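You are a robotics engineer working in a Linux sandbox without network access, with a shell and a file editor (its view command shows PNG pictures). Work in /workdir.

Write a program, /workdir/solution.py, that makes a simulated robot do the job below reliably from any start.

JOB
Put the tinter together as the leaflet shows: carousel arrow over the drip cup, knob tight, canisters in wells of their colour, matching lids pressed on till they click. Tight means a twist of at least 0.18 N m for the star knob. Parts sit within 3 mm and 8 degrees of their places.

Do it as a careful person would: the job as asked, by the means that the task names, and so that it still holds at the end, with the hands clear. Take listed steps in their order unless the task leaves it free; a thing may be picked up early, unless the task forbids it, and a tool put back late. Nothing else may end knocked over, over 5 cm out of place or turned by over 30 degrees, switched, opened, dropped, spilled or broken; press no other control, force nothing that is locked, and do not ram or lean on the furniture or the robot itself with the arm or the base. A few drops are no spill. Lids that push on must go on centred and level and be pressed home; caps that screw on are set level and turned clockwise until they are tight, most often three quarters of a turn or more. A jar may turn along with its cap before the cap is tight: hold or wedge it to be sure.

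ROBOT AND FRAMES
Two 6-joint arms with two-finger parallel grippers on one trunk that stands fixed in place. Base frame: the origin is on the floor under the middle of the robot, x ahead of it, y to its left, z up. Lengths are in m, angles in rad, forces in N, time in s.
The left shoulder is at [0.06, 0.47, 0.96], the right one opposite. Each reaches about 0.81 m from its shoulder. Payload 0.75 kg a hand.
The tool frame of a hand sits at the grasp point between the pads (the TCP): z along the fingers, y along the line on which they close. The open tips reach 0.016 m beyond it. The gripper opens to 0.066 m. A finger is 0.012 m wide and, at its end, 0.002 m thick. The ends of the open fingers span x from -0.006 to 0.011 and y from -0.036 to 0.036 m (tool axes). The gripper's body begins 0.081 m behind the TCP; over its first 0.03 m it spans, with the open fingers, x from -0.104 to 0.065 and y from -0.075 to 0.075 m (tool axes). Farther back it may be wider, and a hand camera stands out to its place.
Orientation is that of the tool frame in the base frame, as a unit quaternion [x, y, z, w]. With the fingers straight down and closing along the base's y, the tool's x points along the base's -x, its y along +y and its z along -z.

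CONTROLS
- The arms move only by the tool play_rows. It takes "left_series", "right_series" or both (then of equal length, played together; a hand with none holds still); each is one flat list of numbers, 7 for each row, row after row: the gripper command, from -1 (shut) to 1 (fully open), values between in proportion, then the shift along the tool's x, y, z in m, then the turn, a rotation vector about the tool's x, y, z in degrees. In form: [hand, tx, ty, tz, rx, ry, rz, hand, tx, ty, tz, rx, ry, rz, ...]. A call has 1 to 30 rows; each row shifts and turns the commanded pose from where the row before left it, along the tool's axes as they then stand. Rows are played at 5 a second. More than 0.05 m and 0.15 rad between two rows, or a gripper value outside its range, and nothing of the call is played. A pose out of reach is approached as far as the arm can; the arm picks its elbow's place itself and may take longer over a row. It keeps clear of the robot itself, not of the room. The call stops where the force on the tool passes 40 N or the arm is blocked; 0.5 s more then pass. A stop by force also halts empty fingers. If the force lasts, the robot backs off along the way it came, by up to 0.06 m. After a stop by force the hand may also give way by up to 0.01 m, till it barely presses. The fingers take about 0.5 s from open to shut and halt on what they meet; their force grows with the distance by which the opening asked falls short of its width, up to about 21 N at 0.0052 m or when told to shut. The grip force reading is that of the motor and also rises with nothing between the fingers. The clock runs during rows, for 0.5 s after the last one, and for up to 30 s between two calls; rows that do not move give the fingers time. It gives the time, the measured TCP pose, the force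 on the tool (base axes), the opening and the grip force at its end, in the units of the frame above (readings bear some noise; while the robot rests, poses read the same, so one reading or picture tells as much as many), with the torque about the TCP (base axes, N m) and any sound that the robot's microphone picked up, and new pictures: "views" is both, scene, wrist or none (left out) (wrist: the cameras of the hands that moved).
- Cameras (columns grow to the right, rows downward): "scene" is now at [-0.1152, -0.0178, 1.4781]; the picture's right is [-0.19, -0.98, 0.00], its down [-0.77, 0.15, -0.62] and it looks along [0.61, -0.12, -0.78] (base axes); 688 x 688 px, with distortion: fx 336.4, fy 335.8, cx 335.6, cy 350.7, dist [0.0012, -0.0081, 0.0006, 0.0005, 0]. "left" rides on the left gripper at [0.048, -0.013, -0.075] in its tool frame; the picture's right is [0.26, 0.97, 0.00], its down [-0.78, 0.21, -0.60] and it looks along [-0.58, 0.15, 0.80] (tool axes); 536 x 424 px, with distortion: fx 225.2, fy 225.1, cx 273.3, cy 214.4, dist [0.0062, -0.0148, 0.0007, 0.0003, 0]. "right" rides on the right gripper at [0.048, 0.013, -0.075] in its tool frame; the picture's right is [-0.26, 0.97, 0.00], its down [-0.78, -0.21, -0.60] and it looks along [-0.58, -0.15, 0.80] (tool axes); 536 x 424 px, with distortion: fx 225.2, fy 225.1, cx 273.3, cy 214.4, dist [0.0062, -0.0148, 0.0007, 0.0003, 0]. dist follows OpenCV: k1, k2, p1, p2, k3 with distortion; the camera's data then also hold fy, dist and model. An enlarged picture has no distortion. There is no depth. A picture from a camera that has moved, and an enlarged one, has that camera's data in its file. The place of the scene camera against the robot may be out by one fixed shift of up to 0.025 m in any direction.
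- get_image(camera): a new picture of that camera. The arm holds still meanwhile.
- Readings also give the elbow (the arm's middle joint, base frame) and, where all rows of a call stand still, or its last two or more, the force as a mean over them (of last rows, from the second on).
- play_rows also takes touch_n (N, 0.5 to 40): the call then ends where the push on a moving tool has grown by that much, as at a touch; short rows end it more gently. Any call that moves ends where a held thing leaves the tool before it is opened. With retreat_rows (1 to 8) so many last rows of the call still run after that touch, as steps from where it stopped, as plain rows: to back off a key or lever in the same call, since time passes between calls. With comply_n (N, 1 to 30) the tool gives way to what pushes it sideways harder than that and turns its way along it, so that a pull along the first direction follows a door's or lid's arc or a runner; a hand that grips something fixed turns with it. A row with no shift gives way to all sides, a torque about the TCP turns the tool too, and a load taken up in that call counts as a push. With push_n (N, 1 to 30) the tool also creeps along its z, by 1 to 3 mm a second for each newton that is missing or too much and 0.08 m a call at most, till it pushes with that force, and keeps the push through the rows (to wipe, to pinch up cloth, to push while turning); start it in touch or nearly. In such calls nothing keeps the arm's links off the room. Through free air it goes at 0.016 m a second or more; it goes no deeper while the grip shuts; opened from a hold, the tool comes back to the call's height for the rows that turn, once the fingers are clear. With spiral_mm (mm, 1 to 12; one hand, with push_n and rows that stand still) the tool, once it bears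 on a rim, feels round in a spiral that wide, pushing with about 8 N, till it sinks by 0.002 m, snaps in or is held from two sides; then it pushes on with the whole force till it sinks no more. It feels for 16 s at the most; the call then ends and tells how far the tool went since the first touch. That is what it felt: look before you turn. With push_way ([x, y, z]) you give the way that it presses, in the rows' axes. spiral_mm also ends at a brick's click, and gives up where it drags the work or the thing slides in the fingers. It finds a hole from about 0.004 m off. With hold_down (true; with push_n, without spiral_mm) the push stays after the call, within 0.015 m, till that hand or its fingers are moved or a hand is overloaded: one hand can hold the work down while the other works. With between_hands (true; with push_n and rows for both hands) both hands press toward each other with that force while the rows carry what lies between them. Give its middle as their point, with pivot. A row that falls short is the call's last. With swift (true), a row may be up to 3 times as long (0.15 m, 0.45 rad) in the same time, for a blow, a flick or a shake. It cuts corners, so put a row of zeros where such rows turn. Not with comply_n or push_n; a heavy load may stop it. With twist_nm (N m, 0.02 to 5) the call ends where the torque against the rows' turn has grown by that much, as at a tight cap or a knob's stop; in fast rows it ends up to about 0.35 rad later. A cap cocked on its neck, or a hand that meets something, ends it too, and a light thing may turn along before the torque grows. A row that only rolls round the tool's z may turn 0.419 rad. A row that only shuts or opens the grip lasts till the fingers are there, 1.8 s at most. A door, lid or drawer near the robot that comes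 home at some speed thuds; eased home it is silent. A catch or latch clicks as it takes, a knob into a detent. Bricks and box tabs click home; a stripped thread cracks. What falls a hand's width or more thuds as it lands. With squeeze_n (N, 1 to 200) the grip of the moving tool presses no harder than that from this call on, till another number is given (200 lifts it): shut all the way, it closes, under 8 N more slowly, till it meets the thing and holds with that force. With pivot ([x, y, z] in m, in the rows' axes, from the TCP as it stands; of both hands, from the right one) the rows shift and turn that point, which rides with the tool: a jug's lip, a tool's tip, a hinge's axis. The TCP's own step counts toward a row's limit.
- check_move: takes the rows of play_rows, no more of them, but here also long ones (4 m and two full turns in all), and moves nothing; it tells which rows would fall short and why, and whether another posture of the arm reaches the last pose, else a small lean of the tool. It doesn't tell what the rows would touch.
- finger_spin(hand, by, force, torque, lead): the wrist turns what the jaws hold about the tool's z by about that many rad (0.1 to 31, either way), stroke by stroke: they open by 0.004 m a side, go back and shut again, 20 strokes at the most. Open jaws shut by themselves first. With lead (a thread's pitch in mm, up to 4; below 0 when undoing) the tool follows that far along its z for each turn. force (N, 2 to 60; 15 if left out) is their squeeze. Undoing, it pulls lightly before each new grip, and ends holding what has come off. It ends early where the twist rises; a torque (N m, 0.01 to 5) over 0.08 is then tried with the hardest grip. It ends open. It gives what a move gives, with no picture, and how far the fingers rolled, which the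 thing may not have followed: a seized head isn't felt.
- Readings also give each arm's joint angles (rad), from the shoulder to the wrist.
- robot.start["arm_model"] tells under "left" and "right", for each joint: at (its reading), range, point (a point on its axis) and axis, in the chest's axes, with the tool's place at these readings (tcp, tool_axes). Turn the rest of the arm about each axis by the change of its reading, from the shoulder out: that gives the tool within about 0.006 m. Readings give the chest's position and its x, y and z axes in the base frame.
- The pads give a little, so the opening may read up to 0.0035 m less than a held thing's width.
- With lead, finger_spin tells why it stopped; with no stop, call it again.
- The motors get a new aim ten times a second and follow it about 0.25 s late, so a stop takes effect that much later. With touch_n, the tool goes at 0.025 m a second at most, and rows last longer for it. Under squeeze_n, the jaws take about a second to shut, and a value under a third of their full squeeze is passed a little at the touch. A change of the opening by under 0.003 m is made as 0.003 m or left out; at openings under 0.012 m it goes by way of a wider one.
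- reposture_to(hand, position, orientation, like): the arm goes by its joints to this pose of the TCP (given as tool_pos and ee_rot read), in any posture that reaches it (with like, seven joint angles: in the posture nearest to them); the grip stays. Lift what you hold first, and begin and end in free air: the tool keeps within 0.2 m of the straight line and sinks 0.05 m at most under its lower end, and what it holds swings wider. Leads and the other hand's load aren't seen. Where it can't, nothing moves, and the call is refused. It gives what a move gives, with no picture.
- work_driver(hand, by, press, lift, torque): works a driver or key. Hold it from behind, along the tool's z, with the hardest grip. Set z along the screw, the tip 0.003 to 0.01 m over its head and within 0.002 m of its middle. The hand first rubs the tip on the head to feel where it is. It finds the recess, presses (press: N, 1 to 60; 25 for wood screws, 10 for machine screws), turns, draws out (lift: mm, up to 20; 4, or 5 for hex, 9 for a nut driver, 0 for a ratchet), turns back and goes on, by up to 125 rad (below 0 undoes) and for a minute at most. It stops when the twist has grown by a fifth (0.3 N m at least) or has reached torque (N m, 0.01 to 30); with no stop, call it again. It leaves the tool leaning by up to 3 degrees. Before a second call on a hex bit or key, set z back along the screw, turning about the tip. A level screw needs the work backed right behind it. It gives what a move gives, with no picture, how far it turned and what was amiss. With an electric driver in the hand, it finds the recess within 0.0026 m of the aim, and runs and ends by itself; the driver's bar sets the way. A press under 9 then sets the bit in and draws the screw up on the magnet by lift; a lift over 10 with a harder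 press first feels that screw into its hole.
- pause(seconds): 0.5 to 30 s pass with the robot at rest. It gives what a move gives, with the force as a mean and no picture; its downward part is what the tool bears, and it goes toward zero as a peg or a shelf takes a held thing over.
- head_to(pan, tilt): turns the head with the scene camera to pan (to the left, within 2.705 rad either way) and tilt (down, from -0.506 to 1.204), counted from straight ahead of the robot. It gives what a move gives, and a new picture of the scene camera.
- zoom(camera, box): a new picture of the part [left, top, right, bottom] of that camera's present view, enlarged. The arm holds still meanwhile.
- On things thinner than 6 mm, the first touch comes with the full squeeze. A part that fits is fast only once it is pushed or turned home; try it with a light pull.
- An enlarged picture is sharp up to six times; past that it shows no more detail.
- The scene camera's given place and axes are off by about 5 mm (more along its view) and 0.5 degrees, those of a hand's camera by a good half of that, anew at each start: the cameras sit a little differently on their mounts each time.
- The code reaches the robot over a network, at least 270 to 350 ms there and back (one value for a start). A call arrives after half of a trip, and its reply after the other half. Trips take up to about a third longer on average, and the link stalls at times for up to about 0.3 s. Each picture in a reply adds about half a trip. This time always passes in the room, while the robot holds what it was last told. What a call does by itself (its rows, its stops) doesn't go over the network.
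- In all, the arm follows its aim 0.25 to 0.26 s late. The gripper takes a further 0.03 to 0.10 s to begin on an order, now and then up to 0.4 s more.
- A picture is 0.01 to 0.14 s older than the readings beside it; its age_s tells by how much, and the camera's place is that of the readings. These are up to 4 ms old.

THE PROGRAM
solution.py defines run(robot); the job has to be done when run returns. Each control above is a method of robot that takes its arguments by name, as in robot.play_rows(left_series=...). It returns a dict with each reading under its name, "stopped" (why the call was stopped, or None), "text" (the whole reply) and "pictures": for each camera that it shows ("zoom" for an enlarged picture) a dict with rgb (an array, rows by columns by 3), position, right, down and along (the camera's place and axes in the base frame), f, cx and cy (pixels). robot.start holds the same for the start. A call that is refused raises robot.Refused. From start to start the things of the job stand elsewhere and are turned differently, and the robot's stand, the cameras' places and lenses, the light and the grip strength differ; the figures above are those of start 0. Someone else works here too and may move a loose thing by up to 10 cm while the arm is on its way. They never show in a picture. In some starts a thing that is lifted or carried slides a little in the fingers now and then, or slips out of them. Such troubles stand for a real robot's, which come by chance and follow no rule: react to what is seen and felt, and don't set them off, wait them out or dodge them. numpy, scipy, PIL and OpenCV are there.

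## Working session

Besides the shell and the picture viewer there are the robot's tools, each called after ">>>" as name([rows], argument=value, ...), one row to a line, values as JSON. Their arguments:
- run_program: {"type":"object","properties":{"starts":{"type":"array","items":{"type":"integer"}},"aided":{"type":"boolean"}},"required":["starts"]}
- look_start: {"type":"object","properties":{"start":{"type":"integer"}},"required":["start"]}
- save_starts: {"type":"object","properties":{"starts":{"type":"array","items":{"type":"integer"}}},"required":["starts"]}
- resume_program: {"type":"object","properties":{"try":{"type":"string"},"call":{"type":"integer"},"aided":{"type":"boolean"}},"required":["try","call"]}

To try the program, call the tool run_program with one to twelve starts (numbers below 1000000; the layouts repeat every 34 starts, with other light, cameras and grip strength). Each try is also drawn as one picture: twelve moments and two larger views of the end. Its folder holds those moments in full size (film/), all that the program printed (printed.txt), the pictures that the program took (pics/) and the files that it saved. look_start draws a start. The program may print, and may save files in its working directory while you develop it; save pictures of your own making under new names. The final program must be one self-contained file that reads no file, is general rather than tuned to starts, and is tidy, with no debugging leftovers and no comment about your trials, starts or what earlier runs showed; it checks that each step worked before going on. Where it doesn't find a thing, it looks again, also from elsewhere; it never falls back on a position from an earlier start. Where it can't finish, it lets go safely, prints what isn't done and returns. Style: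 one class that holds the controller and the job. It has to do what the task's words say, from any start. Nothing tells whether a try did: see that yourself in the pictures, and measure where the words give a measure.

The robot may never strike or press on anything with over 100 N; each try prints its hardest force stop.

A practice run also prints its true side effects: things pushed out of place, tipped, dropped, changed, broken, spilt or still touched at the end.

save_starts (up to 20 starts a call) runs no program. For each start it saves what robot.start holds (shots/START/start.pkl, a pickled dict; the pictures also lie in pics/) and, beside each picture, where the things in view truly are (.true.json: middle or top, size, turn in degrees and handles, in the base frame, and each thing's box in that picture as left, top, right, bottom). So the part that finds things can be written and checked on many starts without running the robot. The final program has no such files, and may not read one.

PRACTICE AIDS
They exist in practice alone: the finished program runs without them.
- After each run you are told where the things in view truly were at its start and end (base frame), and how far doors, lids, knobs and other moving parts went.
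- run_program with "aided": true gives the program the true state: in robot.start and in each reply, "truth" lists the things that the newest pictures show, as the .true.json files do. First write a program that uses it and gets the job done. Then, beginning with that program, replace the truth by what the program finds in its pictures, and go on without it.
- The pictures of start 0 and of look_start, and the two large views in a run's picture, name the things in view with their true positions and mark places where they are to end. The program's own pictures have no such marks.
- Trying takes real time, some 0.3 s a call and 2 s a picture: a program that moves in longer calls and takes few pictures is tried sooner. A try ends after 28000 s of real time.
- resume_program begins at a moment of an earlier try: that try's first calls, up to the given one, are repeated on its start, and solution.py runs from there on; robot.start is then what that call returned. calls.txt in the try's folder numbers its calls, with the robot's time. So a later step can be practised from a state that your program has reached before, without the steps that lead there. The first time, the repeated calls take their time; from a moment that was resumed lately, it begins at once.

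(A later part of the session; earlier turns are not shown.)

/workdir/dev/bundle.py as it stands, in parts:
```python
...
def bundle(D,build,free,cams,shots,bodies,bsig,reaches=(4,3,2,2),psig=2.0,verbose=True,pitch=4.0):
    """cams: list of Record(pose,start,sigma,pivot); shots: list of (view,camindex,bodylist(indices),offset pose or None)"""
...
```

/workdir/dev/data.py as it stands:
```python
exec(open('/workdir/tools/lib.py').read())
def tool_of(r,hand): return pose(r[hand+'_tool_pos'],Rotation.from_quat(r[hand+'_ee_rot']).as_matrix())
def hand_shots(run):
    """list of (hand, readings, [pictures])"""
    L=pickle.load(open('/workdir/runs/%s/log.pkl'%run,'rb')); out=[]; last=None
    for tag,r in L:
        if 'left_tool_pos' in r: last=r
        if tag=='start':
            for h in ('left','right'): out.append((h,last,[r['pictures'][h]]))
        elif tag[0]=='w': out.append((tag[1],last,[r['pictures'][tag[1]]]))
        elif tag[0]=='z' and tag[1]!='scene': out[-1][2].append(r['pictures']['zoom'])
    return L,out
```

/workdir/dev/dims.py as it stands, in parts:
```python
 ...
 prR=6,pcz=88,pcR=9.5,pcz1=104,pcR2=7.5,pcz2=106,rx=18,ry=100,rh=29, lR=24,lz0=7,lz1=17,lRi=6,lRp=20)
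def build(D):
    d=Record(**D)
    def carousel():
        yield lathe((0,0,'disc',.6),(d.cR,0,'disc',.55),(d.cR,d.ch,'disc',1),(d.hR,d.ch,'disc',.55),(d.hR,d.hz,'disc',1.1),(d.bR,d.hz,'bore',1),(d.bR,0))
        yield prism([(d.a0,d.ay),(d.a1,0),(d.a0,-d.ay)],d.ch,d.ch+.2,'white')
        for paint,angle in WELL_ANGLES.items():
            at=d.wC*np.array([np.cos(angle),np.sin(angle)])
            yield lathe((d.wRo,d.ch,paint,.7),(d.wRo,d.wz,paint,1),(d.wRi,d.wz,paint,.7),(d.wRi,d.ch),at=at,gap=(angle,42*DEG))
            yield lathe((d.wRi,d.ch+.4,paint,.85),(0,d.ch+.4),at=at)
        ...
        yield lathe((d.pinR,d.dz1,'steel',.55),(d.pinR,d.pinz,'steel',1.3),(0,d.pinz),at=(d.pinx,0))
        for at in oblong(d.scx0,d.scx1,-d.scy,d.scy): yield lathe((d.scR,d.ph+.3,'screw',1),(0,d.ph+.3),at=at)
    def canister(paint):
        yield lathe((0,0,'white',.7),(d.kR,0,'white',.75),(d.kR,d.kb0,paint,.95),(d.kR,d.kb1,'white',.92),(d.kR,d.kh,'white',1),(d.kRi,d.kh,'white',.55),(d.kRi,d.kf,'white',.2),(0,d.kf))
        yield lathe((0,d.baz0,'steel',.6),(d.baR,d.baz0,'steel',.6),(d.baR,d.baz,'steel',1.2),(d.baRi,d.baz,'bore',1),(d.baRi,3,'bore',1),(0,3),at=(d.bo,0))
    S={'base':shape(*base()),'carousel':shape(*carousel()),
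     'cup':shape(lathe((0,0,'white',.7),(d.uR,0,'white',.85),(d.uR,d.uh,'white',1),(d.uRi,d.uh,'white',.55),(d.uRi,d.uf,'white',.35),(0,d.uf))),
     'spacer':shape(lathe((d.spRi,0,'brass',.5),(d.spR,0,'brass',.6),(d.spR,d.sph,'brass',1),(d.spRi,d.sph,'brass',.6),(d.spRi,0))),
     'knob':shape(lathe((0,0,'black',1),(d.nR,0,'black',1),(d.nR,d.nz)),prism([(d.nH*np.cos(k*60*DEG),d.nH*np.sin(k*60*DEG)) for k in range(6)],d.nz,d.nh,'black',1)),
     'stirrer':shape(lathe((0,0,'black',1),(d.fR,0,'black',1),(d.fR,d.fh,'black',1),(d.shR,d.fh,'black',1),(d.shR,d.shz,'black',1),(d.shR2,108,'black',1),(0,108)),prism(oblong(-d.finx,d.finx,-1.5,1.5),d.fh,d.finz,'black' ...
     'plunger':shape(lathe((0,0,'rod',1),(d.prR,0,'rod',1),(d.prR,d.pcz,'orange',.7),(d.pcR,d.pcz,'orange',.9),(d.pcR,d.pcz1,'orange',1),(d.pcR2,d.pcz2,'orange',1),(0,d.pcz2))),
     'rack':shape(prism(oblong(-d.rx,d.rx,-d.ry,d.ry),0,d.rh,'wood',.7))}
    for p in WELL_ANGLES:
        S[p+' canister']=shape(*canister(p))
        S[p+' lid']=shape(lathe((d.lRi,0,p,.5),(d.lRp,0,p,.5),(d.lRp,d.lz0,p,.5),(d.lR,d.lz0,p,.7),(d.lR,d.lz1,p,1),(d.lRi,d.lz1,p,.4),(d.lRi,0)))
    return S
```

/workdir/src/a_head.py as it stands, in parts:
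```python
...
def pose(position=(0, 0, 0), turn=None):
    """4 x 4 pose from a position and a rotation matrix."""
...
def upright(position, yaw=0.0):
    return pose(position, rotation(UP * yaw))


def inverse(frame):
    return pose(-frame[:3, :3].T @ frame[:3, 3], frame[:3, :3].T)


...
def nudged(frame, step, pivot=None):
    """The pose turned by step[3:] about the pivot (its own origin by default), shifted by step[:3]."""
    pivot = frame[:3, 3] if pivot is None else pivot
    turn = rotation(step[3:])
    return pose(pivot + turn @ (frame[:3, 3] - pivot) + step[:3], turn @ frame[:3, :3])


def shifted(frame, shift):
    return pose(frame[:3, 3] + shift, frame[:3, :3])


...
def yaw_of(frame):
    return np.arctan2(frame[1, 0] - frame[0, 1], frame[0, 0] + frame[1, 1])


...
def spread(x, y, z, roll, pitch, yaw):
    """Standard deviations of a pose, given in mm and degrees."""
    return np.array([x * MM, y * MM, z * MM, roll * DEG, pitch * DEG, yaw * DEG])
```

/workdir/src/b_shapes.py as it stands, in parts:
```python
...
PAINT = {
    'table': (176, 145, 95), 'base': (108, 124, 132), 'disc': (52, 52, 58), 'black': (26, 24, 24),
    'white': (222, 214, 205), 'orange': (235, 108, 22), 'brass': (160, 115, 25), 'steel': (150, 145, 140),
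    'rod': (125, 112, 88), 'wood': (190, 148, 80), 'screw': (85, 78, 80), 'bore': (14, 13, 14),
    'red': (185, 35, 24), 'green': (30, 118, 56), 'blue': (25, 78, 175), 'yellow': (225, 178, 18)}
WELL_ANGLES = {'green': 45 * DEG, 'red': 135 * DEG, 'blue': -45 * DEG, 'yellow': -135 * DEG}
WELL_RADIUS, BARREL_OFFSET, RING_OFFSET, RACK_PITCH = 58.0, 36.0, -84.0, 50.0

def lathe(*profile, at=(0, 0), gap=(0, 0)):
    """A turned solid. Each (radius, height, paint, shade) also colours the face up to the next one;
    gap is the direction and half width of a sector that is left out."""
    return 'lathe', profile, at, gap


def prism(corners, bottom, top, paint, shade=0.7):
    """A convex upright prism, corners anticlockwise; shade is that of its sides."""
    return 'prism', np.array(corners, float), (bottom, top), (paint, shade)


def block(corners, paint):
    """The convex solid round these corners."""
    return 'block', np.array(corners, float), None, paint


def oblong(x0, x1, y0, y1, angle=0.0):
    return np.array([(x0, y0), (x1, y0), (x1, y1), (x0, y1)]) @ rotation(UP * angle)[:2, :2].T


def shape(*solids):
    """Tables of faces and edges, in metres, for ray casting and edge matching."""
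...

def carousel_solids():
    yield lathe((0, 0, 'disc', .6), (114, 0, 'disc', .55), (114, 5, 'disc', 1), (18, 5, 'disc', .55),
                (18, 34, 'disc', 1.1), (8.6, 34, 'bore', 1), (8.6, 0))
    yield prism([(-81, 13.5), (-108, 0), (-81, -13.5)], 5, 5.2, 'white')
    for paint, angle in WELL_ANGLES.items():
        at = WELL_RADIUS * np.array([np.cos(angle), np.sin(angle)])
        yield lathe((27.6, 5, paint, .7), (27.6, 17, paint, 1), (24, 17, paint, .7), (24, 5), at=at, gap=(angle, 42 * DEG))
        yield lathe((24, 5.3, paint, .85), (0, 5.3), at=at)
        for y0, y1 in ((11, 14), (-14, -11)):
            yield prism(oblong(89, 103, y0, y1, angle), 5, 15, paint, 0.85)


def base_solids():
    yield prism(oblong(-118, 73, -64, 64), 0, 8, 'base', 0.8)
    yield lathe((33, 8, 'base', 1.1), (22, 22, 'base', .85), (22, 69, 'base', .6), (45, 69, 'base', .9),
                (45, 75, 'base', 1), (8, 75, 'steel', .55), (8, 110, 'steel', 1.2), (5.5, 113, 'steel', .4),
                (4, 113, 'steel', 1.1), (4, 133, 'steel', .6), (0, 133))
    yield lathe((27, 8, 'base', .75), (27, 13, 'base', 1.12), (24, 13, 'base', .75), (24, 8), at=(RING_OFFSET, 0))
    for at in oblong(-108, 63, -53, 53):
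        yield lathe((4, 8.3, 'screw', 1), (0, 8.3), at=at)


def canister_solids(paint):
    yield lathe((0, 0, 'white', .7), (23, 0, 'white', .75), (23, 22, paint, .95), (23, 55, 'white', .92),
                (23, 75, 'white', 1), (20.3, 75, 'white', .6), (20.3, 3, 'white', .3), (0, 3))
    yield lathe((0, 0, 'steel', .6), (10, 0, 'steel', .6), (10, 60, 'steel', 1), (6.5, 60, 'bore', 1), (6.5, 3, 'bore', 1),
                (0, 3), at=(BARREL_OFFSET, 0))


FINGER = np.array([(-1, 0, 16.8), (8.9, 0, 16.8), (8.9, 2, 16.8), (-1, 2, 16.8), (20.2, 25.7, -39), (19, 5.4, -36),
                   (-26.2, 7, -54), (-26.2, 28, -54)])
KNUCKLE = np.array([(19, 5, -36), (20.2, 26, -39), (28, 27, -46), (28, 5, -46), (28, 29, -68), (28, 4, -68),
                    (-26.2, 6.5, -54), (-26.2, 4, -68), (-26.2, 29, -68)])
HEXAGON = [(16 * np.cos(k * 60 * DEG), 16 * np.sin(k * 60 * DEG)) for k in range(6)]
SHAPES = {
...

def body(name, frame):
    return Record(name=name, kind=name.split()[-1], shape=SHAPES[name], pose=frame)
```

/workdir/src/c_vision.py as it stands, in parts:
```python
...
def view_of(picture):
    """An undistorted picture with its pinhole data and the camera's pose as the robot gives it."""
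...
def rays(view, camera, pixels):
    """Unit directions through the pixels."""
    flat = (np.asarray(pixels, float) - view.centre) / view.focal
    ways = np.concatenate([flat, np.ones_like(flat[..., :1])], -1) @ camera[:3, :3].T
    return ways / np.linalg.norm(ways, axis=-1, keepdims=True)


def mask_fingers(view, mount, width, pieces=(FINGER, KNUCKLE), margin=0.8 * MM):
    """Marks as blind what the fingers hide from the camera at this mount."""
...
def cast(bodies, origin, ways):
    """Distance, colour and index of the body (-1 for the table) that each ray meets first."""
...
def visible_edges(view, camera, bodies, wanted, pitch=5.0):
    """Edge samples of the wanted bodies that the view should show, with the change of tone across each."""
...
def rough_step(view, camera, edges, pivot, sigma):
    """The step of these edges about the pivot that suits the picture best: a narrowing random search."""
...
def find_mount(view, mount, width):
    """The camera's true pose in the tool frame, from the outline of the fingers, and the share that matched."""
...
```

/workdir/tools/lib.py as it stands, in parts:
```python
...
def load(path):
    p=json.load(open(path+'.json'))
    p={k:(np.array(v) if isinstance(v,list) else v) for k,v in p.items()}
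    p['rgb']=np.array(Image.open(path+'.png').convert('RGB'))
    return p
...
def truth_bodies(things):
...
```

View /tmp/o.png

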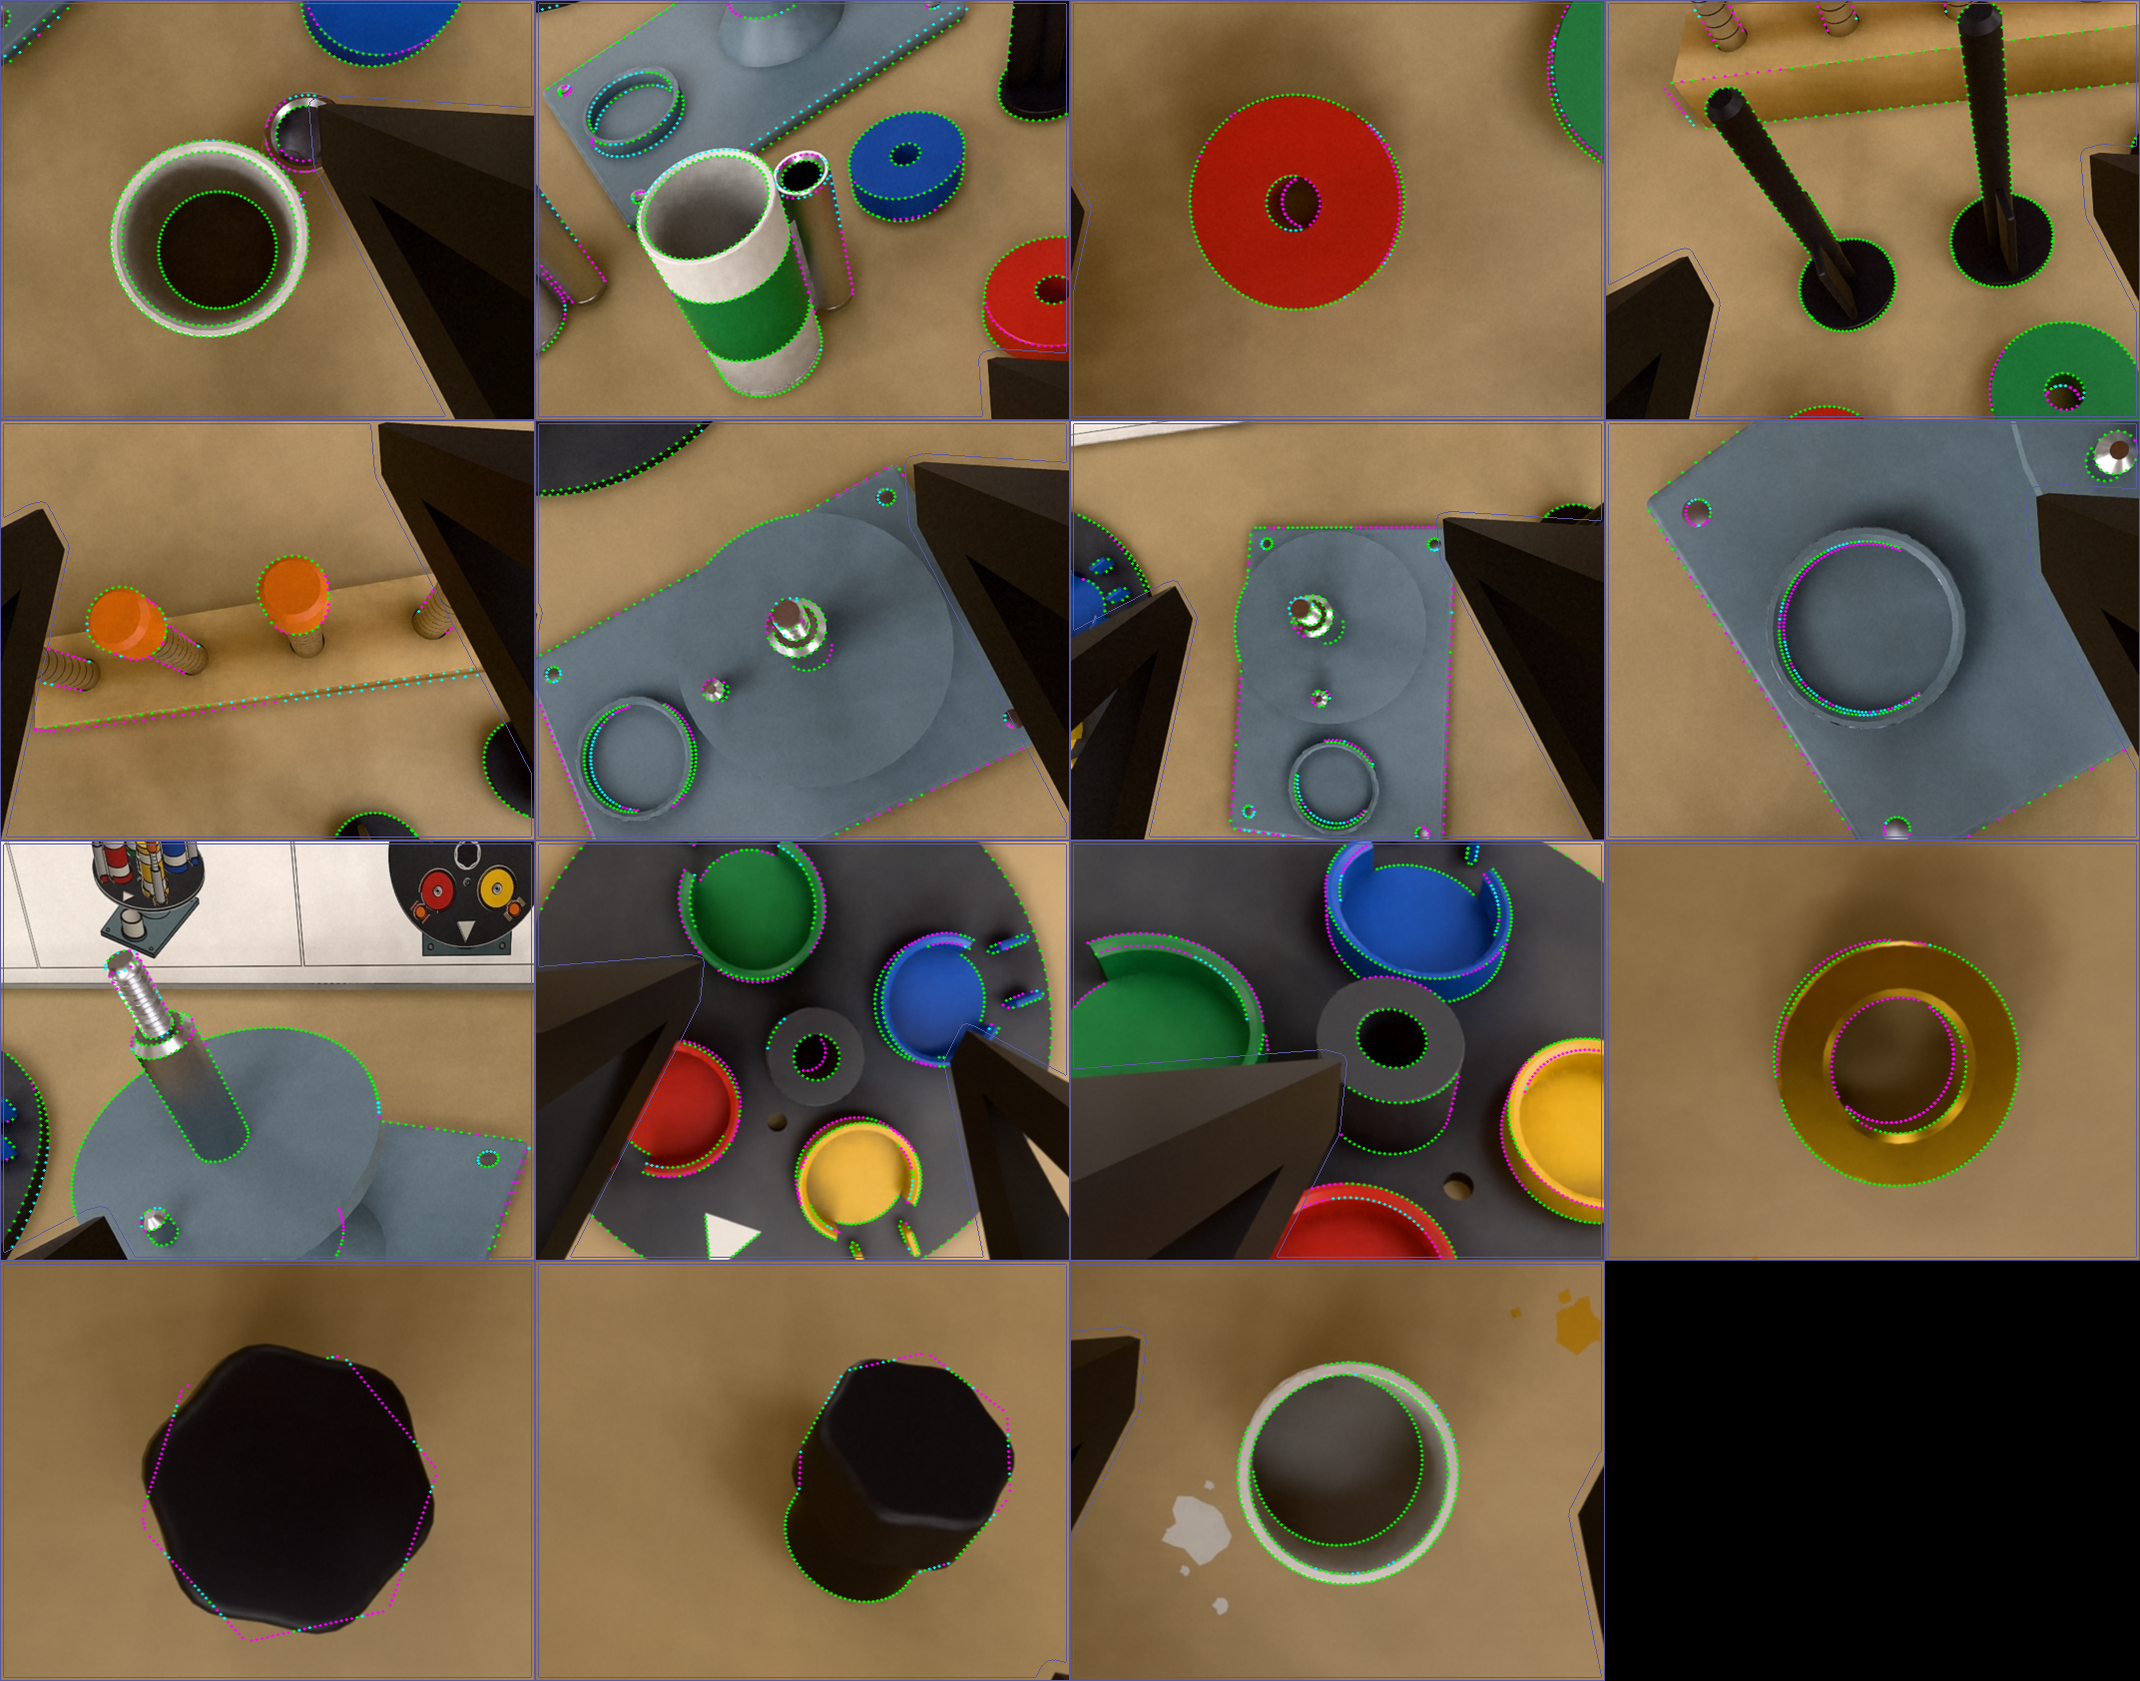

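```bash
cd /workdir && python - <<'EOF'
import json
t=json.load(open('shots/6/pics/000_scene.true.json'))
t=t if isinstance(t,list) else t.get('things',t)
seen=set()
for x in t:
    if x['name'] not in seen: print({k:v for k,v in x.items() if k!='box'}); seen.add(x['name'])
EOF
python - <<'EOF'
s=open('/workdir/dev/dims.py').read()
s=s.replace("prism([(d.nH*np.cos(k*60*DEG),d.nH*np.sin(k*60*DEG)) for k in range(6)]","prism([(d.nH*np.cos((k*60+j)*DEG),d.nH*np.sin((k*60+j)*DEG)) for k in range(6) for j in (-7,7)]")
s=s.replace("def build(D):","""D.update(px0=-125,px1=70,py=65,ph=6,coneR=32,coneH=21,colR=22.5,dz0=64,dz1=70,sz=105.5,sz2=108,sR2=6,tR=3.8,tz=125,ringx=-90,rRo=26.8,rRi=23.3,rz=12,scx0=-113,scx1=59,scR=3.6,pinx=-33,pinR=3.5,pinz=77,
 ch=5.6,hz=33.5,bR=8.4,a0=-82,wC=60,wRo=27,wRi=23.3,wz=16.4,t0=90,tbz=16,kh=73.3,kRi=20.4,kb0=25,baR=9.6,baRi=6.9,baz=57.5,uR=22.8,uh=31.5,uf=3.5,spRi=8.3,nR=12.4,nz=14,nH=16,fh=3.6,finx=16.6,finz=43,prR=6.4,ry=102,lz0=5,lz1=15.4,lRi=6.1)
def build(D):""")
open('/workdir/dev/dims.py','w').write(s)
EOF
cat > /tmp/t.py <<'EOF'
exec(open('/workdir/dev/dims.py').read())
_,bodies,cams6,shots6=pickle.load(open('dev/dims6.pkl','rb'))
S0=build(D)
for b in bodies:
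    b.shape=S0[b.name]
    if b.name=='knob': b.pose=upright(b.pose[:3,3],-62*DEG)
allb=list(range(len(bodies)))
cams=[Record(pose=c.pose,start=c.pose,sigma=c.sigma) for c in cams6]; shots=list(shots6)
# start 40: same layout, carousel moved
L,S=hand_shots('006_start40')
tr=[t for tag,r in L[20:] for t in r.get('truth',[]) if 'carousel' in t['name']]
print(tr[0]['centre'],tr[-1]['centre'],tr[-1]['yaw'])
c2=truth_bodies([tr[-1]])[0]; c2.shape=S0['carousel']; bodies.append(c2)
b40=[i for i in allb if bodies[i].name!='carousel']+[len(bodies)-1]
mount={}
for h in ('left','right'):
    r=[s for s in S if s[0]==h][0]; v=view_of(r[2][0]); M=inverse(tool_of(r[1],h))@v.given
    M2,sup=find_mount(v,M,r[1][h+'_gripper_width']); mount[h]=(M,M2)
reads=[]
for h,r,ps in S[2:-9]:
    w=r[h+'_gripper_width']; vs=[view_of(p) for p in ps]
    for v in vs: mask_fingers(v,mount[h][1],w)
    T=vs[0].given@inverse(mount[h][0]); cam=T@mount[h][1]; bs=[bodies[i] for i in b40]
    e=visible_edges(vs[0],cam,bs,range(len(bs)))
    st=rough_step(vs[0],cam,e,T[:3,3],spread(6,6,6,2.5,2.5,2.5))
    cam=inverse(nudged(np.eye(4),st,T[:3,3]))@cam
    cam,dbt=fit(vs[:1],cam,spread(5,5,5,2,2,2),bs,dict.fromkeys(range(len(bs)),np.zeros(6)),T[:3,3],(8,5,3,2))
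    cams.append(Record(pose=cam,start=cam,sigma=spread(3,3,3,1,1,1))); reads.append((h,r[h+'_joint angles'],T,len(cams)-1))
    for v in vs: shots.append((v,len(cams)-1,b40))
bs={i:(spread(3,3,0,0,0,1 if b.name=='base' else 5) if b.kind in('lid','base','rack') else spread(.3,.3,0,0,0,3 if b.kind!='knob' else 15)) for i,b in enumerate(bodies)}
bundle(D,build,[k for k in D if k not in('wf','ihx','ihR')],cams,shots,bodies,bs,reaches=(8,6,4,3,3,2),pitch=7,psig=1)
for b in bodies: print(b.name,b.pose[:3,3].round(4),round(yaw_of(b.pose)/DEG,1),end='; ')
pickle.dump((D,bodies,cams,shots,reads,mount),open('dev/dims40.pkl','wb'))
EOF
time python /tmp/t.py
```

```text
{'name': 'drip cup', 'centre': [0.384, 0.401, 0.756], 'size': [0.046, 0.046, 0.032], 'yaw': -87.0, 'tilt': 0, 'foot_top_z': [0.74, 0.772]}
{'name': 'tinter carousel', 'centre': [0.514, 0.229, 0.757], 'size': [0.228, 0.228, 0.034], 'yaw': -99.0, 'tilt': 0, 'foot_top_z': [0.74, 0.774]}
{'name': 'brass spacer', 'centre': [0.483, 0.394, 0.744], 'size': [0.03, 0.03, 0.009], 'yaw': -111.0, 'tilt': 0, 'foot_top_z': [0.74, 0.749]}
{'name': 'red tint canister', 'centre': [0.335, -0.243, 0.777], 'size': [0.069, 0.046, 0.075], 'yaw': 6.0, 'tilt': 0, 'foot_top_z': [0.74, 0.815]}
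{'name': 'tint stirrer', 'centre': [0.604, -0.14, 0.794], 'size': [0.039, 0.039, 0.108], 'yaw': -36.0, 'tilt': 0, 'foot_top_z': [0.74, 0.848]}
{'name': 'pump plunger', 'centre': [0.721, -0.228, 0.799], 'size': [0.019, 0.019, 0.106], 'yaw': -103.0, 'tilt': 0, 'foot_top_z': [0.746, 0.852]}
{'name': 'yellow tint canister', 'centre': [0.358, -0.086, 0.777], 'size': [0.069, 0.046, 0.075], 'yaw': -8.0, 'tilt': 0, 'foot_top_z': [0.74, 0.815]}
{'name': 'blue tint canister', 'centre': [0.444, -0.335, 0.777], 'size': [0.069, 0.046, 0.075], 'yaw': 34.0, 'tilt': 0, 'foot_top_z': [0.74, 0.815]}
{'name': 'green tint canister', 'centre': [0.447, -0.176, 0.777], 'size': [0.069, 0.046, 0.075], 'yaw': 11.0, 'tilt': 0, 'foot_top_z': [0.74, 0.815]}
{'name': 'star knob', 'centre': [0.635, 0.445, 0.754], 'size': [0.032, 0.032, 0.028], 'yaw': -92.0, 'tilt': 0, 'foot_top_z': [0.74, 0.768]}
[0.514, 0.229, 0.757] [0.422, 0.254, 0.757] -99.0
reach 8 n 27529 good 0.707 med 0.267
reach 6 n 27290 good 0.716 med 0.257
reach 4 n 27551 good 0.714 med 0.244
reach 3 n 27400 good 0.718 med 0.233
reach 3 n 27482 good 0.716 med 0.233
reach 2 n 27355 good 0.719 med 0.223
px0=-124.54(0.10), px1=69.77(0.13), py=64.76(0.05), ph=5.27(0.08), coneR=32.00(1.00), coneH=21.38(0.27), colR=22.65(0.23), dR=44.90(0.06), dz0=63.58(0.83), dz1=69.07(0.12), sR=7.96(0.03), sz=104.98(0.13), sz2=107.18(0.15), sR2=5.94(0.05), tR=3.80(0.05), tz=124.29(0.15), ringx=-90.11(0.09), rRo=26.61(0.08), rRi=23.14(0.05), rz=11.89(0.14), scx0=-112.74(0.12), scx1=58.88(0.14), scy=53.06(0.07), scR=3.55(0.05), pinx=-32.96(0.07), pinR=3.45(0.04), pinz=75.78(0.16), cR=114.01(0.04), ch=5.37(0.09), hR=17.98(0.05), hz=33.18(0.12), bR=8.38(0.05), a0=-81.91(0.16), a1=-108.22(0.44), ay=13.29(0.22), wC=60.17(0.05), wRo=27.11(0.03), wRi=23.11(0.05), wz=16.29(0.11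), t0=90.28(0.15), t1=102.76(0.13), ty0=10.98(0.09), ty1=13.83(0.10), tbz=16.08(0.20), kR=23.06(0.02), kh=72.94(0.09), kRi=20.39(0.02), kb0=24.76(0.10), kb1=56.56(0.10), kf=3.19(0.31), bo=36.10(0.05), baR=9.76(0.08), baRi=6.90(0.04), baz=57.21(0.10), baz0=-0.04(0.91), uR=22.74(0.04), uh=31.07(0.17), uRi=20.42(0.04), uf=3.75(0.25), spR=14.95(0.03), spRi=8.31(0.03), sph=8.07(0.17), nR=12.46(0.06), nz=15.15(0.20), nh=26.51(0.11), nH=16.61(0.05), fR=19.33(0.03), fh=3.61(0.13), shR=4.94(0.02), shz=104.71(0.11), shR2=1.60(0.11), finx=16.65(0.12), finz=43.21(0.27), prR=6.46(0.09), pcz=87.86(0.20), pcR=9.36(0.05), pcz1=103.46(0.28), pcR2=7.70(0.44), pcz2=105.30(0.38), rx=18.07(0.93), ry=102.44(0.20), rh=29.40(0.14), lR=23.92(0.02), lz0=5.01(0.11), lz1=15.32(0.08), lRi=6.10(0.04), lRp=19.78(0.11)
cup [0.3834 0.4014 0.74  ] -87.0; carousel [0.5143 0.2292 0.74  ] -8.7; spacer [0.4831 0.3937 0.74  ] -111.0; red canister [ 0.324  -0.2442  0.74  ] 5.7; stirrer [ 0.6043 -0.1404  0.74  ] -35.0; plunger [ 0.7206 -0.228   0.746 ] -103.0; yellow canister [ 0.3462 -0.0838  0.74  ] -8.5; stirrer [ 0.6054 -0.2548  0.74  ] 4.2; plunger [ 0.709  -0.2767  0.746 ] -103.0; blue canister [ 0.4343 -0.3418  0.74  ] 34.3; stirrer [ 0.607  -0.3176  0.74  ] 2.7; plunger [ 0.6976 -0.3253  0.746 ] -103.0; green canister [ 0.4363 -0.1783  0.74  ] 10.7; stirrer [ 0.6209 -0.3917  0.74  ] -19.1; plunger [ 0.686  -0.3739  0.746 ] -103.0; knob [0.6347 0.4453 0.74  ] -61.6; base [ 0.5402 -0.01    0.74  ] 0.0; blue lid [ 0.529  -0.1445  0.74  ] -12.1; red lid [ 0.5304 -0.2379  0.74  ] -19.8; green lid [ 0.54   -0.3226  0.74  ] -26.0; yellow lid [ 0.5051 -0.431   0.74  ] -34.8; rack [ 0.702 -0.298  0.74 ] -13.1; carousel [0.4221 0.2545 0.74  ] -8.7; 
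real	1m24.788s
user	1m27.354s
sys	0m3.402s
```

```bash
cd /workdir && python - <<'EOF'
s=open('src/b_shapes.py').read()
a=s.index('def carousel_solids'); b=s.index('FINGER = np.array')
s=s[:a]+'''def carousel_solids():
    yield lathe((0, 0, 'disc', .6), (114, 0, 'disc', .55), (114, 6, 'disc', 1), (18, 6, 'disc', .55),
                (18, 34, 'disc', 1.1), (8.4, 34, 'bore', 1), (8.4, 0))
    yield prism([(-82, 13.3), (-108, 0), (-82, -13.3)], 6, 6.2, 'white')
    for paint, angle in WELL_ANGLES.items():
        at = WELL_RADIUS * np.array([np.cos(angle), np.sin(angle)])
        yield lathe((27, 6, paint, .7), (27, 17, paint, 1), (23.3, 17, paint, .7), (23.3, 6), at=at, gap=(angle, 42 * DEG))
        yield lathe((23.3, 6.4, paint, .85), (0, 6.4), at=at)
        for y0, y1 in ((11, 13.8), (-13.8, -11)):
            yield prism(oblong(90, 103, y0, y1, angle), 6, 17, paint, 0.85)


def base_solids():
    yield prism(oblong(-124.7, 69.8, -64.8, 64.8), 0, 6, 'base', 0.8)
    yield lathe((32, 6, 'base', 1.1), (22.6, 22, 'base', .85), (22.6, 64, 'base', .6), (45, 64, 'base', .9),
                (45, 70, 'base', 1), (8, 70, 'steel', .55), (8, 105.8, 'steel', 1.3), (6, 108, 'steel', .4),
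                (3.8, 108, 'steel', 1.1), (3.8, 125, 'steel', .6), (0, 125))
    yield lathe((26.7, 6, 'base', .65), (26.7, 12.7, 'base', 1.12), (23.2, 12.7, 'base', .65), (23.2, 6), at=(RING_OFFSET, 0))
    yield lathe((3.5, 70, 'steel', .55), (3.5, 76.6, 'steel', 1.3), (0, 76.6), at=(-33, 0))
    for at in oblong(-113, 59, -53, 53):
        yield lathe((3.6, 6.3, 'screw', 1), (0, 6.3), at=at)


def canister_solids(paint):
    yield lathe((0, 0, 'white', .7), (23, 0, 'white', .75), (23, 25.6, paint, .95), (23, 57.4, 'white', .92),
                (23, 73.8, 'white', 1), (20.4, 73.8, 'white', .55), (20.4, 4, 'white', .2), (0, 4))
    yield lathe((0, 0, 'steel', .6), (9.8, 0, 'steel', .6), (9.8, 58, 'steel', 1.2), (6.9, 58, 'bore', 1), (6.9, 3, 'bore', 1),
                (0, 3), at=(BARREL_OFFSET, 0))


'''+s[b:]
a=s.index('HEXAGON ='); b=s.index('def body(')
s=s[:a]+'''STAR = [(16.3 * np.cos(a * DEG), 16.3 * np.sin(a * DEG)) for k in range(0, 360, 60) for a in (k - 7, k + 7)]
SHAPES = {
    'base': shape(*base_solids()),
    'carousel': shape(*carousel_solids()),
    'cup': shape(lathe((0, 0, 'white', .7), (22.8, 0, 'white', .85), (22.8, 32, 'white', 1), (20.4, 32, 'white', .55),
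                       (20.4, 4.5, 'white', .35), (0, 4.5))),
    'spacer': shape(lathe((8.3, 0, 'brass', .5), (15, 0, 'brass', .6), (15, 9, 'brass', 1), (8.3, 9, 'brass', .6), (8.3, 0))),
    'knob': shape(lathe((0, 0, 'black', 1), (12.4, 0, 'black', 1), (12.4, 16)), prism(STAR, 16, 27.4, 'black', 1)),
    'stirrer': shape(lathe((0, 0, 'black', 1), (19.4, 0, 'black', 1), (19.4, 4.4, 'black', 1), (5, 4.4, 'black', 1),
                           (5, 105, 'black', 1), (2.5, 108, 'black', 1), (0, 108)),
                     prism(oblong(-16.6, 16.6, -1.5, 1.5), 4.4, 44, 'black', 1)),
    'plunger': shape(lathe((0, 0, 'rod', 1), (6.4, 0, 'rod', 1), (6.4, 88.5, 'orange', .7), (9.4, 88.5, 'orange', .9),
                           (9.4, 104.2, 'orange', 1), (7.7, 106, 'orange', 1), (0, 106))),
    'finger': shape(block(FINGER, 'black')),
    'other finger': shape(block(FINGER * [1, -1, 1], 'black')),
    'rack': shape(prism(oblong(-18, 18, -102.4, 102.4), 0, 30, 'wood', 0.7))}
for _paint in WELL_ANGLES:
    SHAPES[_paint + ' canister'] = shape(*canister_solids(_paint))
    SHAPES[_paint + ' lid'] = shape(lathe((6.1, 0, _paint, .5), (19.8, 0, _paint, .5), (19.8, 6, _paint, .5), (24, 6, _paint, .7),
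                                          (24, 16, _paint, 1), (6.1, 16, _paint, .4), (6.1, 0)))


'''+s[b:]
s=s.replace("58.0, 36.0, -84.0, 50.0","60.0, 36.0, -90.0, 50.0")
open('src/b_shapes.py','w').write(s)
EOF
cat > /tmp/t.py <<'EOF'
exec(open('/workdir/dev/bundle.py').read())
D,bodies,cams,shots,reads,mount=pickle.load(open('dev/dims40.pkl','rb'))
for b in bodies: b.shape=SHAPES[b.name]
acc={}
rng=np.random.default_rng(0)
for v,c,bl in shots:
    cam=shifted(cams[c].pose,[0,0,0.0008]); H,W=v.blind.shape
    px=np.c_[rng.integers(0,W,30000),rng.integers(0,H,30000)]; px=px[v.blind[px[:,1],px[:,0]]==0]
    bs=[bodies[i] for i in bl]; ways=rays(v,cam,px)
    d,col,own=cast(bs,cam[:3,3],ways); seen=v.rgb[px[:,1],px[:,0]]
    P=cam[:3,3]+ways*d[:,None]
    tb=(own<0)&(P[:,0]>0.25)&(P[:,0]<0.65)&(abs(P[:,1])<0.5)
    if tb.sum()<3000: continue
    gain=np.array(PAINT['table'])/np.median(seen[tb],0)
    for k in np.unique(own[own>=0]):
        for cc in np.unique(col[own==k],axis=0):
            m=(own==k)&np.all(col==cc,1)
            if m.sum()>=6: acc.setdefault((bs[k].kind,tuple(cc.round().astype(int).tolist())),[]).append(np.median(seen[m],0)*gain)
for k in sorted(acc):
    a=np.array(acc[k])
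    if len(a)>3: print(k,len(a),np.median(a,0).round().astype(int),np.percentile(a.mean(1),[20,80]).round().astype(int))
EOF
python /tmp/t.py
```

```text
('base', (60, 58, 56)) 15 [98 86 72] [ 70 104]
('base', (70, 81, 86)) 30 [60 79 82] [56 86]
('base', (82, 80, 77)) 21 [70 81 82] [73 85]
('base', (85, 78, 80)) 32 [103  95  87] [ 80 125]
('base', (86, 99, 106)) 27 [91 93 79] [ 70 100]
('base', (90, 87, 84)) 14 [103  77  64] [ 71 108]
('base', (92, 105, 112)) 20 [ 96 117 120] [ 81 127]
('base', (97, 112, 119)) 20 [113 129 125] [110 138]
('base', (108, 124, 132)) 41 [109 125 126] [112 129]
('base', (119, 136, 145)) 23 [122 138 137] [ 87 151]
('base', (121, 139, 148)) 30 [107 122 123] [108 128]
('base', (165, 160, 154)) 14 [180 172 160] [159 201]
('base', (195, 188, 182)) 19 [179 170 159] [158 178]
('canister', (14, 13, 14)) 56 [6 6 5] [ 2 31]
('canister', (24, 74, 166)) 13 [ 31  65 122] [64 93]
('canister', (28, 112, 53)) 24 [ 29 112  41] [43 79]
('canister', (44, 43, 41)) 19 [28 19  6] [15 24]
('canister', (90, 87, 84)) 74 [104  81  41] [67 82]
('canister', (122, 118, 113)) 62 [80 73 59] [55 98]
('canister', (166, 160, 154)) 75 [143 128  99] [ 92 151]
('canister', (176, 33, 23)) 13 [129  32   7] [53 72]
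('canister', (180, 174, 168)) 58 [139 127 109] [102 149]
('canister', (204, 197, 189)) 62 [204 190 155] [147 238]
('canister', (214, 169, 17)) 24 [169 124   5] [ 85 126]
('canister', (222, 214, 205)) 63 [233 223 195] [201 250]
('carousel', (14, 13, 14)) 15 [6 5 5] [ 2 11]
('carousel', (18, 55, 122)) 20 [ 8 49 79] [37 61]
('carousel', (21, 66, 149)) 22 [ 29  66 130] [71 81]
('carousel', (21, 83, 39)) 23 [ 7 63 24] [28 37]
('carousel', (25, 78, 175)) 19 [ 36  75 141] [74 88]
('carousel', (26, 100, 48)) 22 [24 89 43] [44 63]
('carousel', (29, 29, 32)) 41 [35 28 20] [19 47]
('carousel', (30, 118, 56)) 24 [ 43 105  54] [63 74]
('carousel', (52, 52, 58)) 43 [60 58 57] [48 77]
('carousel', (57, 57, 64)) 18 [64 66 65] [55 78]
('carousel', (130, 24, 17)) 20 [123  14   3] [32 52]
('carousel', (157, 30, 20)) 20 [160  27  15] [60 83]
('carousel', (158, 125, 13)) 19 [155 119   7] [ 68 151]
('carousel', (185, 35, 24)) 20 [171  44  33] [75 98]
('carousel', (191, 151, 15)) 19 [204 158  25] [123 150]
('carousel', (222, 214, 205)) 18 [221 213 191] [171 226]
('carousel', (225, 178, 18)) 17 [209 165  50] [137 153]
('cup', (78, 75, 72)) 11 [76 72 60] [42 77]
('cup', (122, 118, 113)) 13 [120 114  96] [ 87 129]
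('cup', (189, 182, 174)) 11 [185 168 136] [121 176]
('cup', (222, 214, 205)) 13 [218 206 182] [184 218]
('knob', (26, 24, 24)) 12 [24 17 17] [15 32]
('lid', (10, 31, 70)) 14 [ 3 22 62] [27 38]
('lid', (12, 39, 88)) 4 [44 42 52] [39 51]
('lid', (12, 47, 22)) 8 [11 43  5] [17 25]
('lid', (18, 55, 122)) 21 [26 48 99] [52 62]
('lid', (21, 83, 39)) 10 [58 90 24] [41 73]
('lid', (25, 78, 175)) 21 [ 23  80 163] [83 97]
('lid', (30, 118, 56)) 14 [ 39 132  63] [73 88]
('lid', (74, 14, 10)) 13 [84 10  1] [29 40]
('lid', (130, 24, 17)) 16 [168  40  11] [69 89]
('lid', (185, 35, 24)) 20 [202  34  13] [78 89]
('lid', (225, 178, 18)) 4 [257 199  28] [155 173]
('plunger', (125, 112, 88)) 48 [134 103  57] [ 91 103]
('plunger', (212, 97, 20)) 28 [229 113  11] [114 125]
('plunger', (235, 108, 22)) 20 [241 117  20] [111 136]
('rack', (133, 104, 56)) 20 [160 120  54] [101 116]
('rack', (190, 148, 80)) 17 [183 141  78] [124 142]
('spacer', (96, 69, 15)) 21 [118  77   8] [56 73]
('spacer', (160, 115, 25)) 20 [145 101  13] [ 68 169]
('stirrer', (26, 24, 24)) 74 [27 19 15] [15 26]
```

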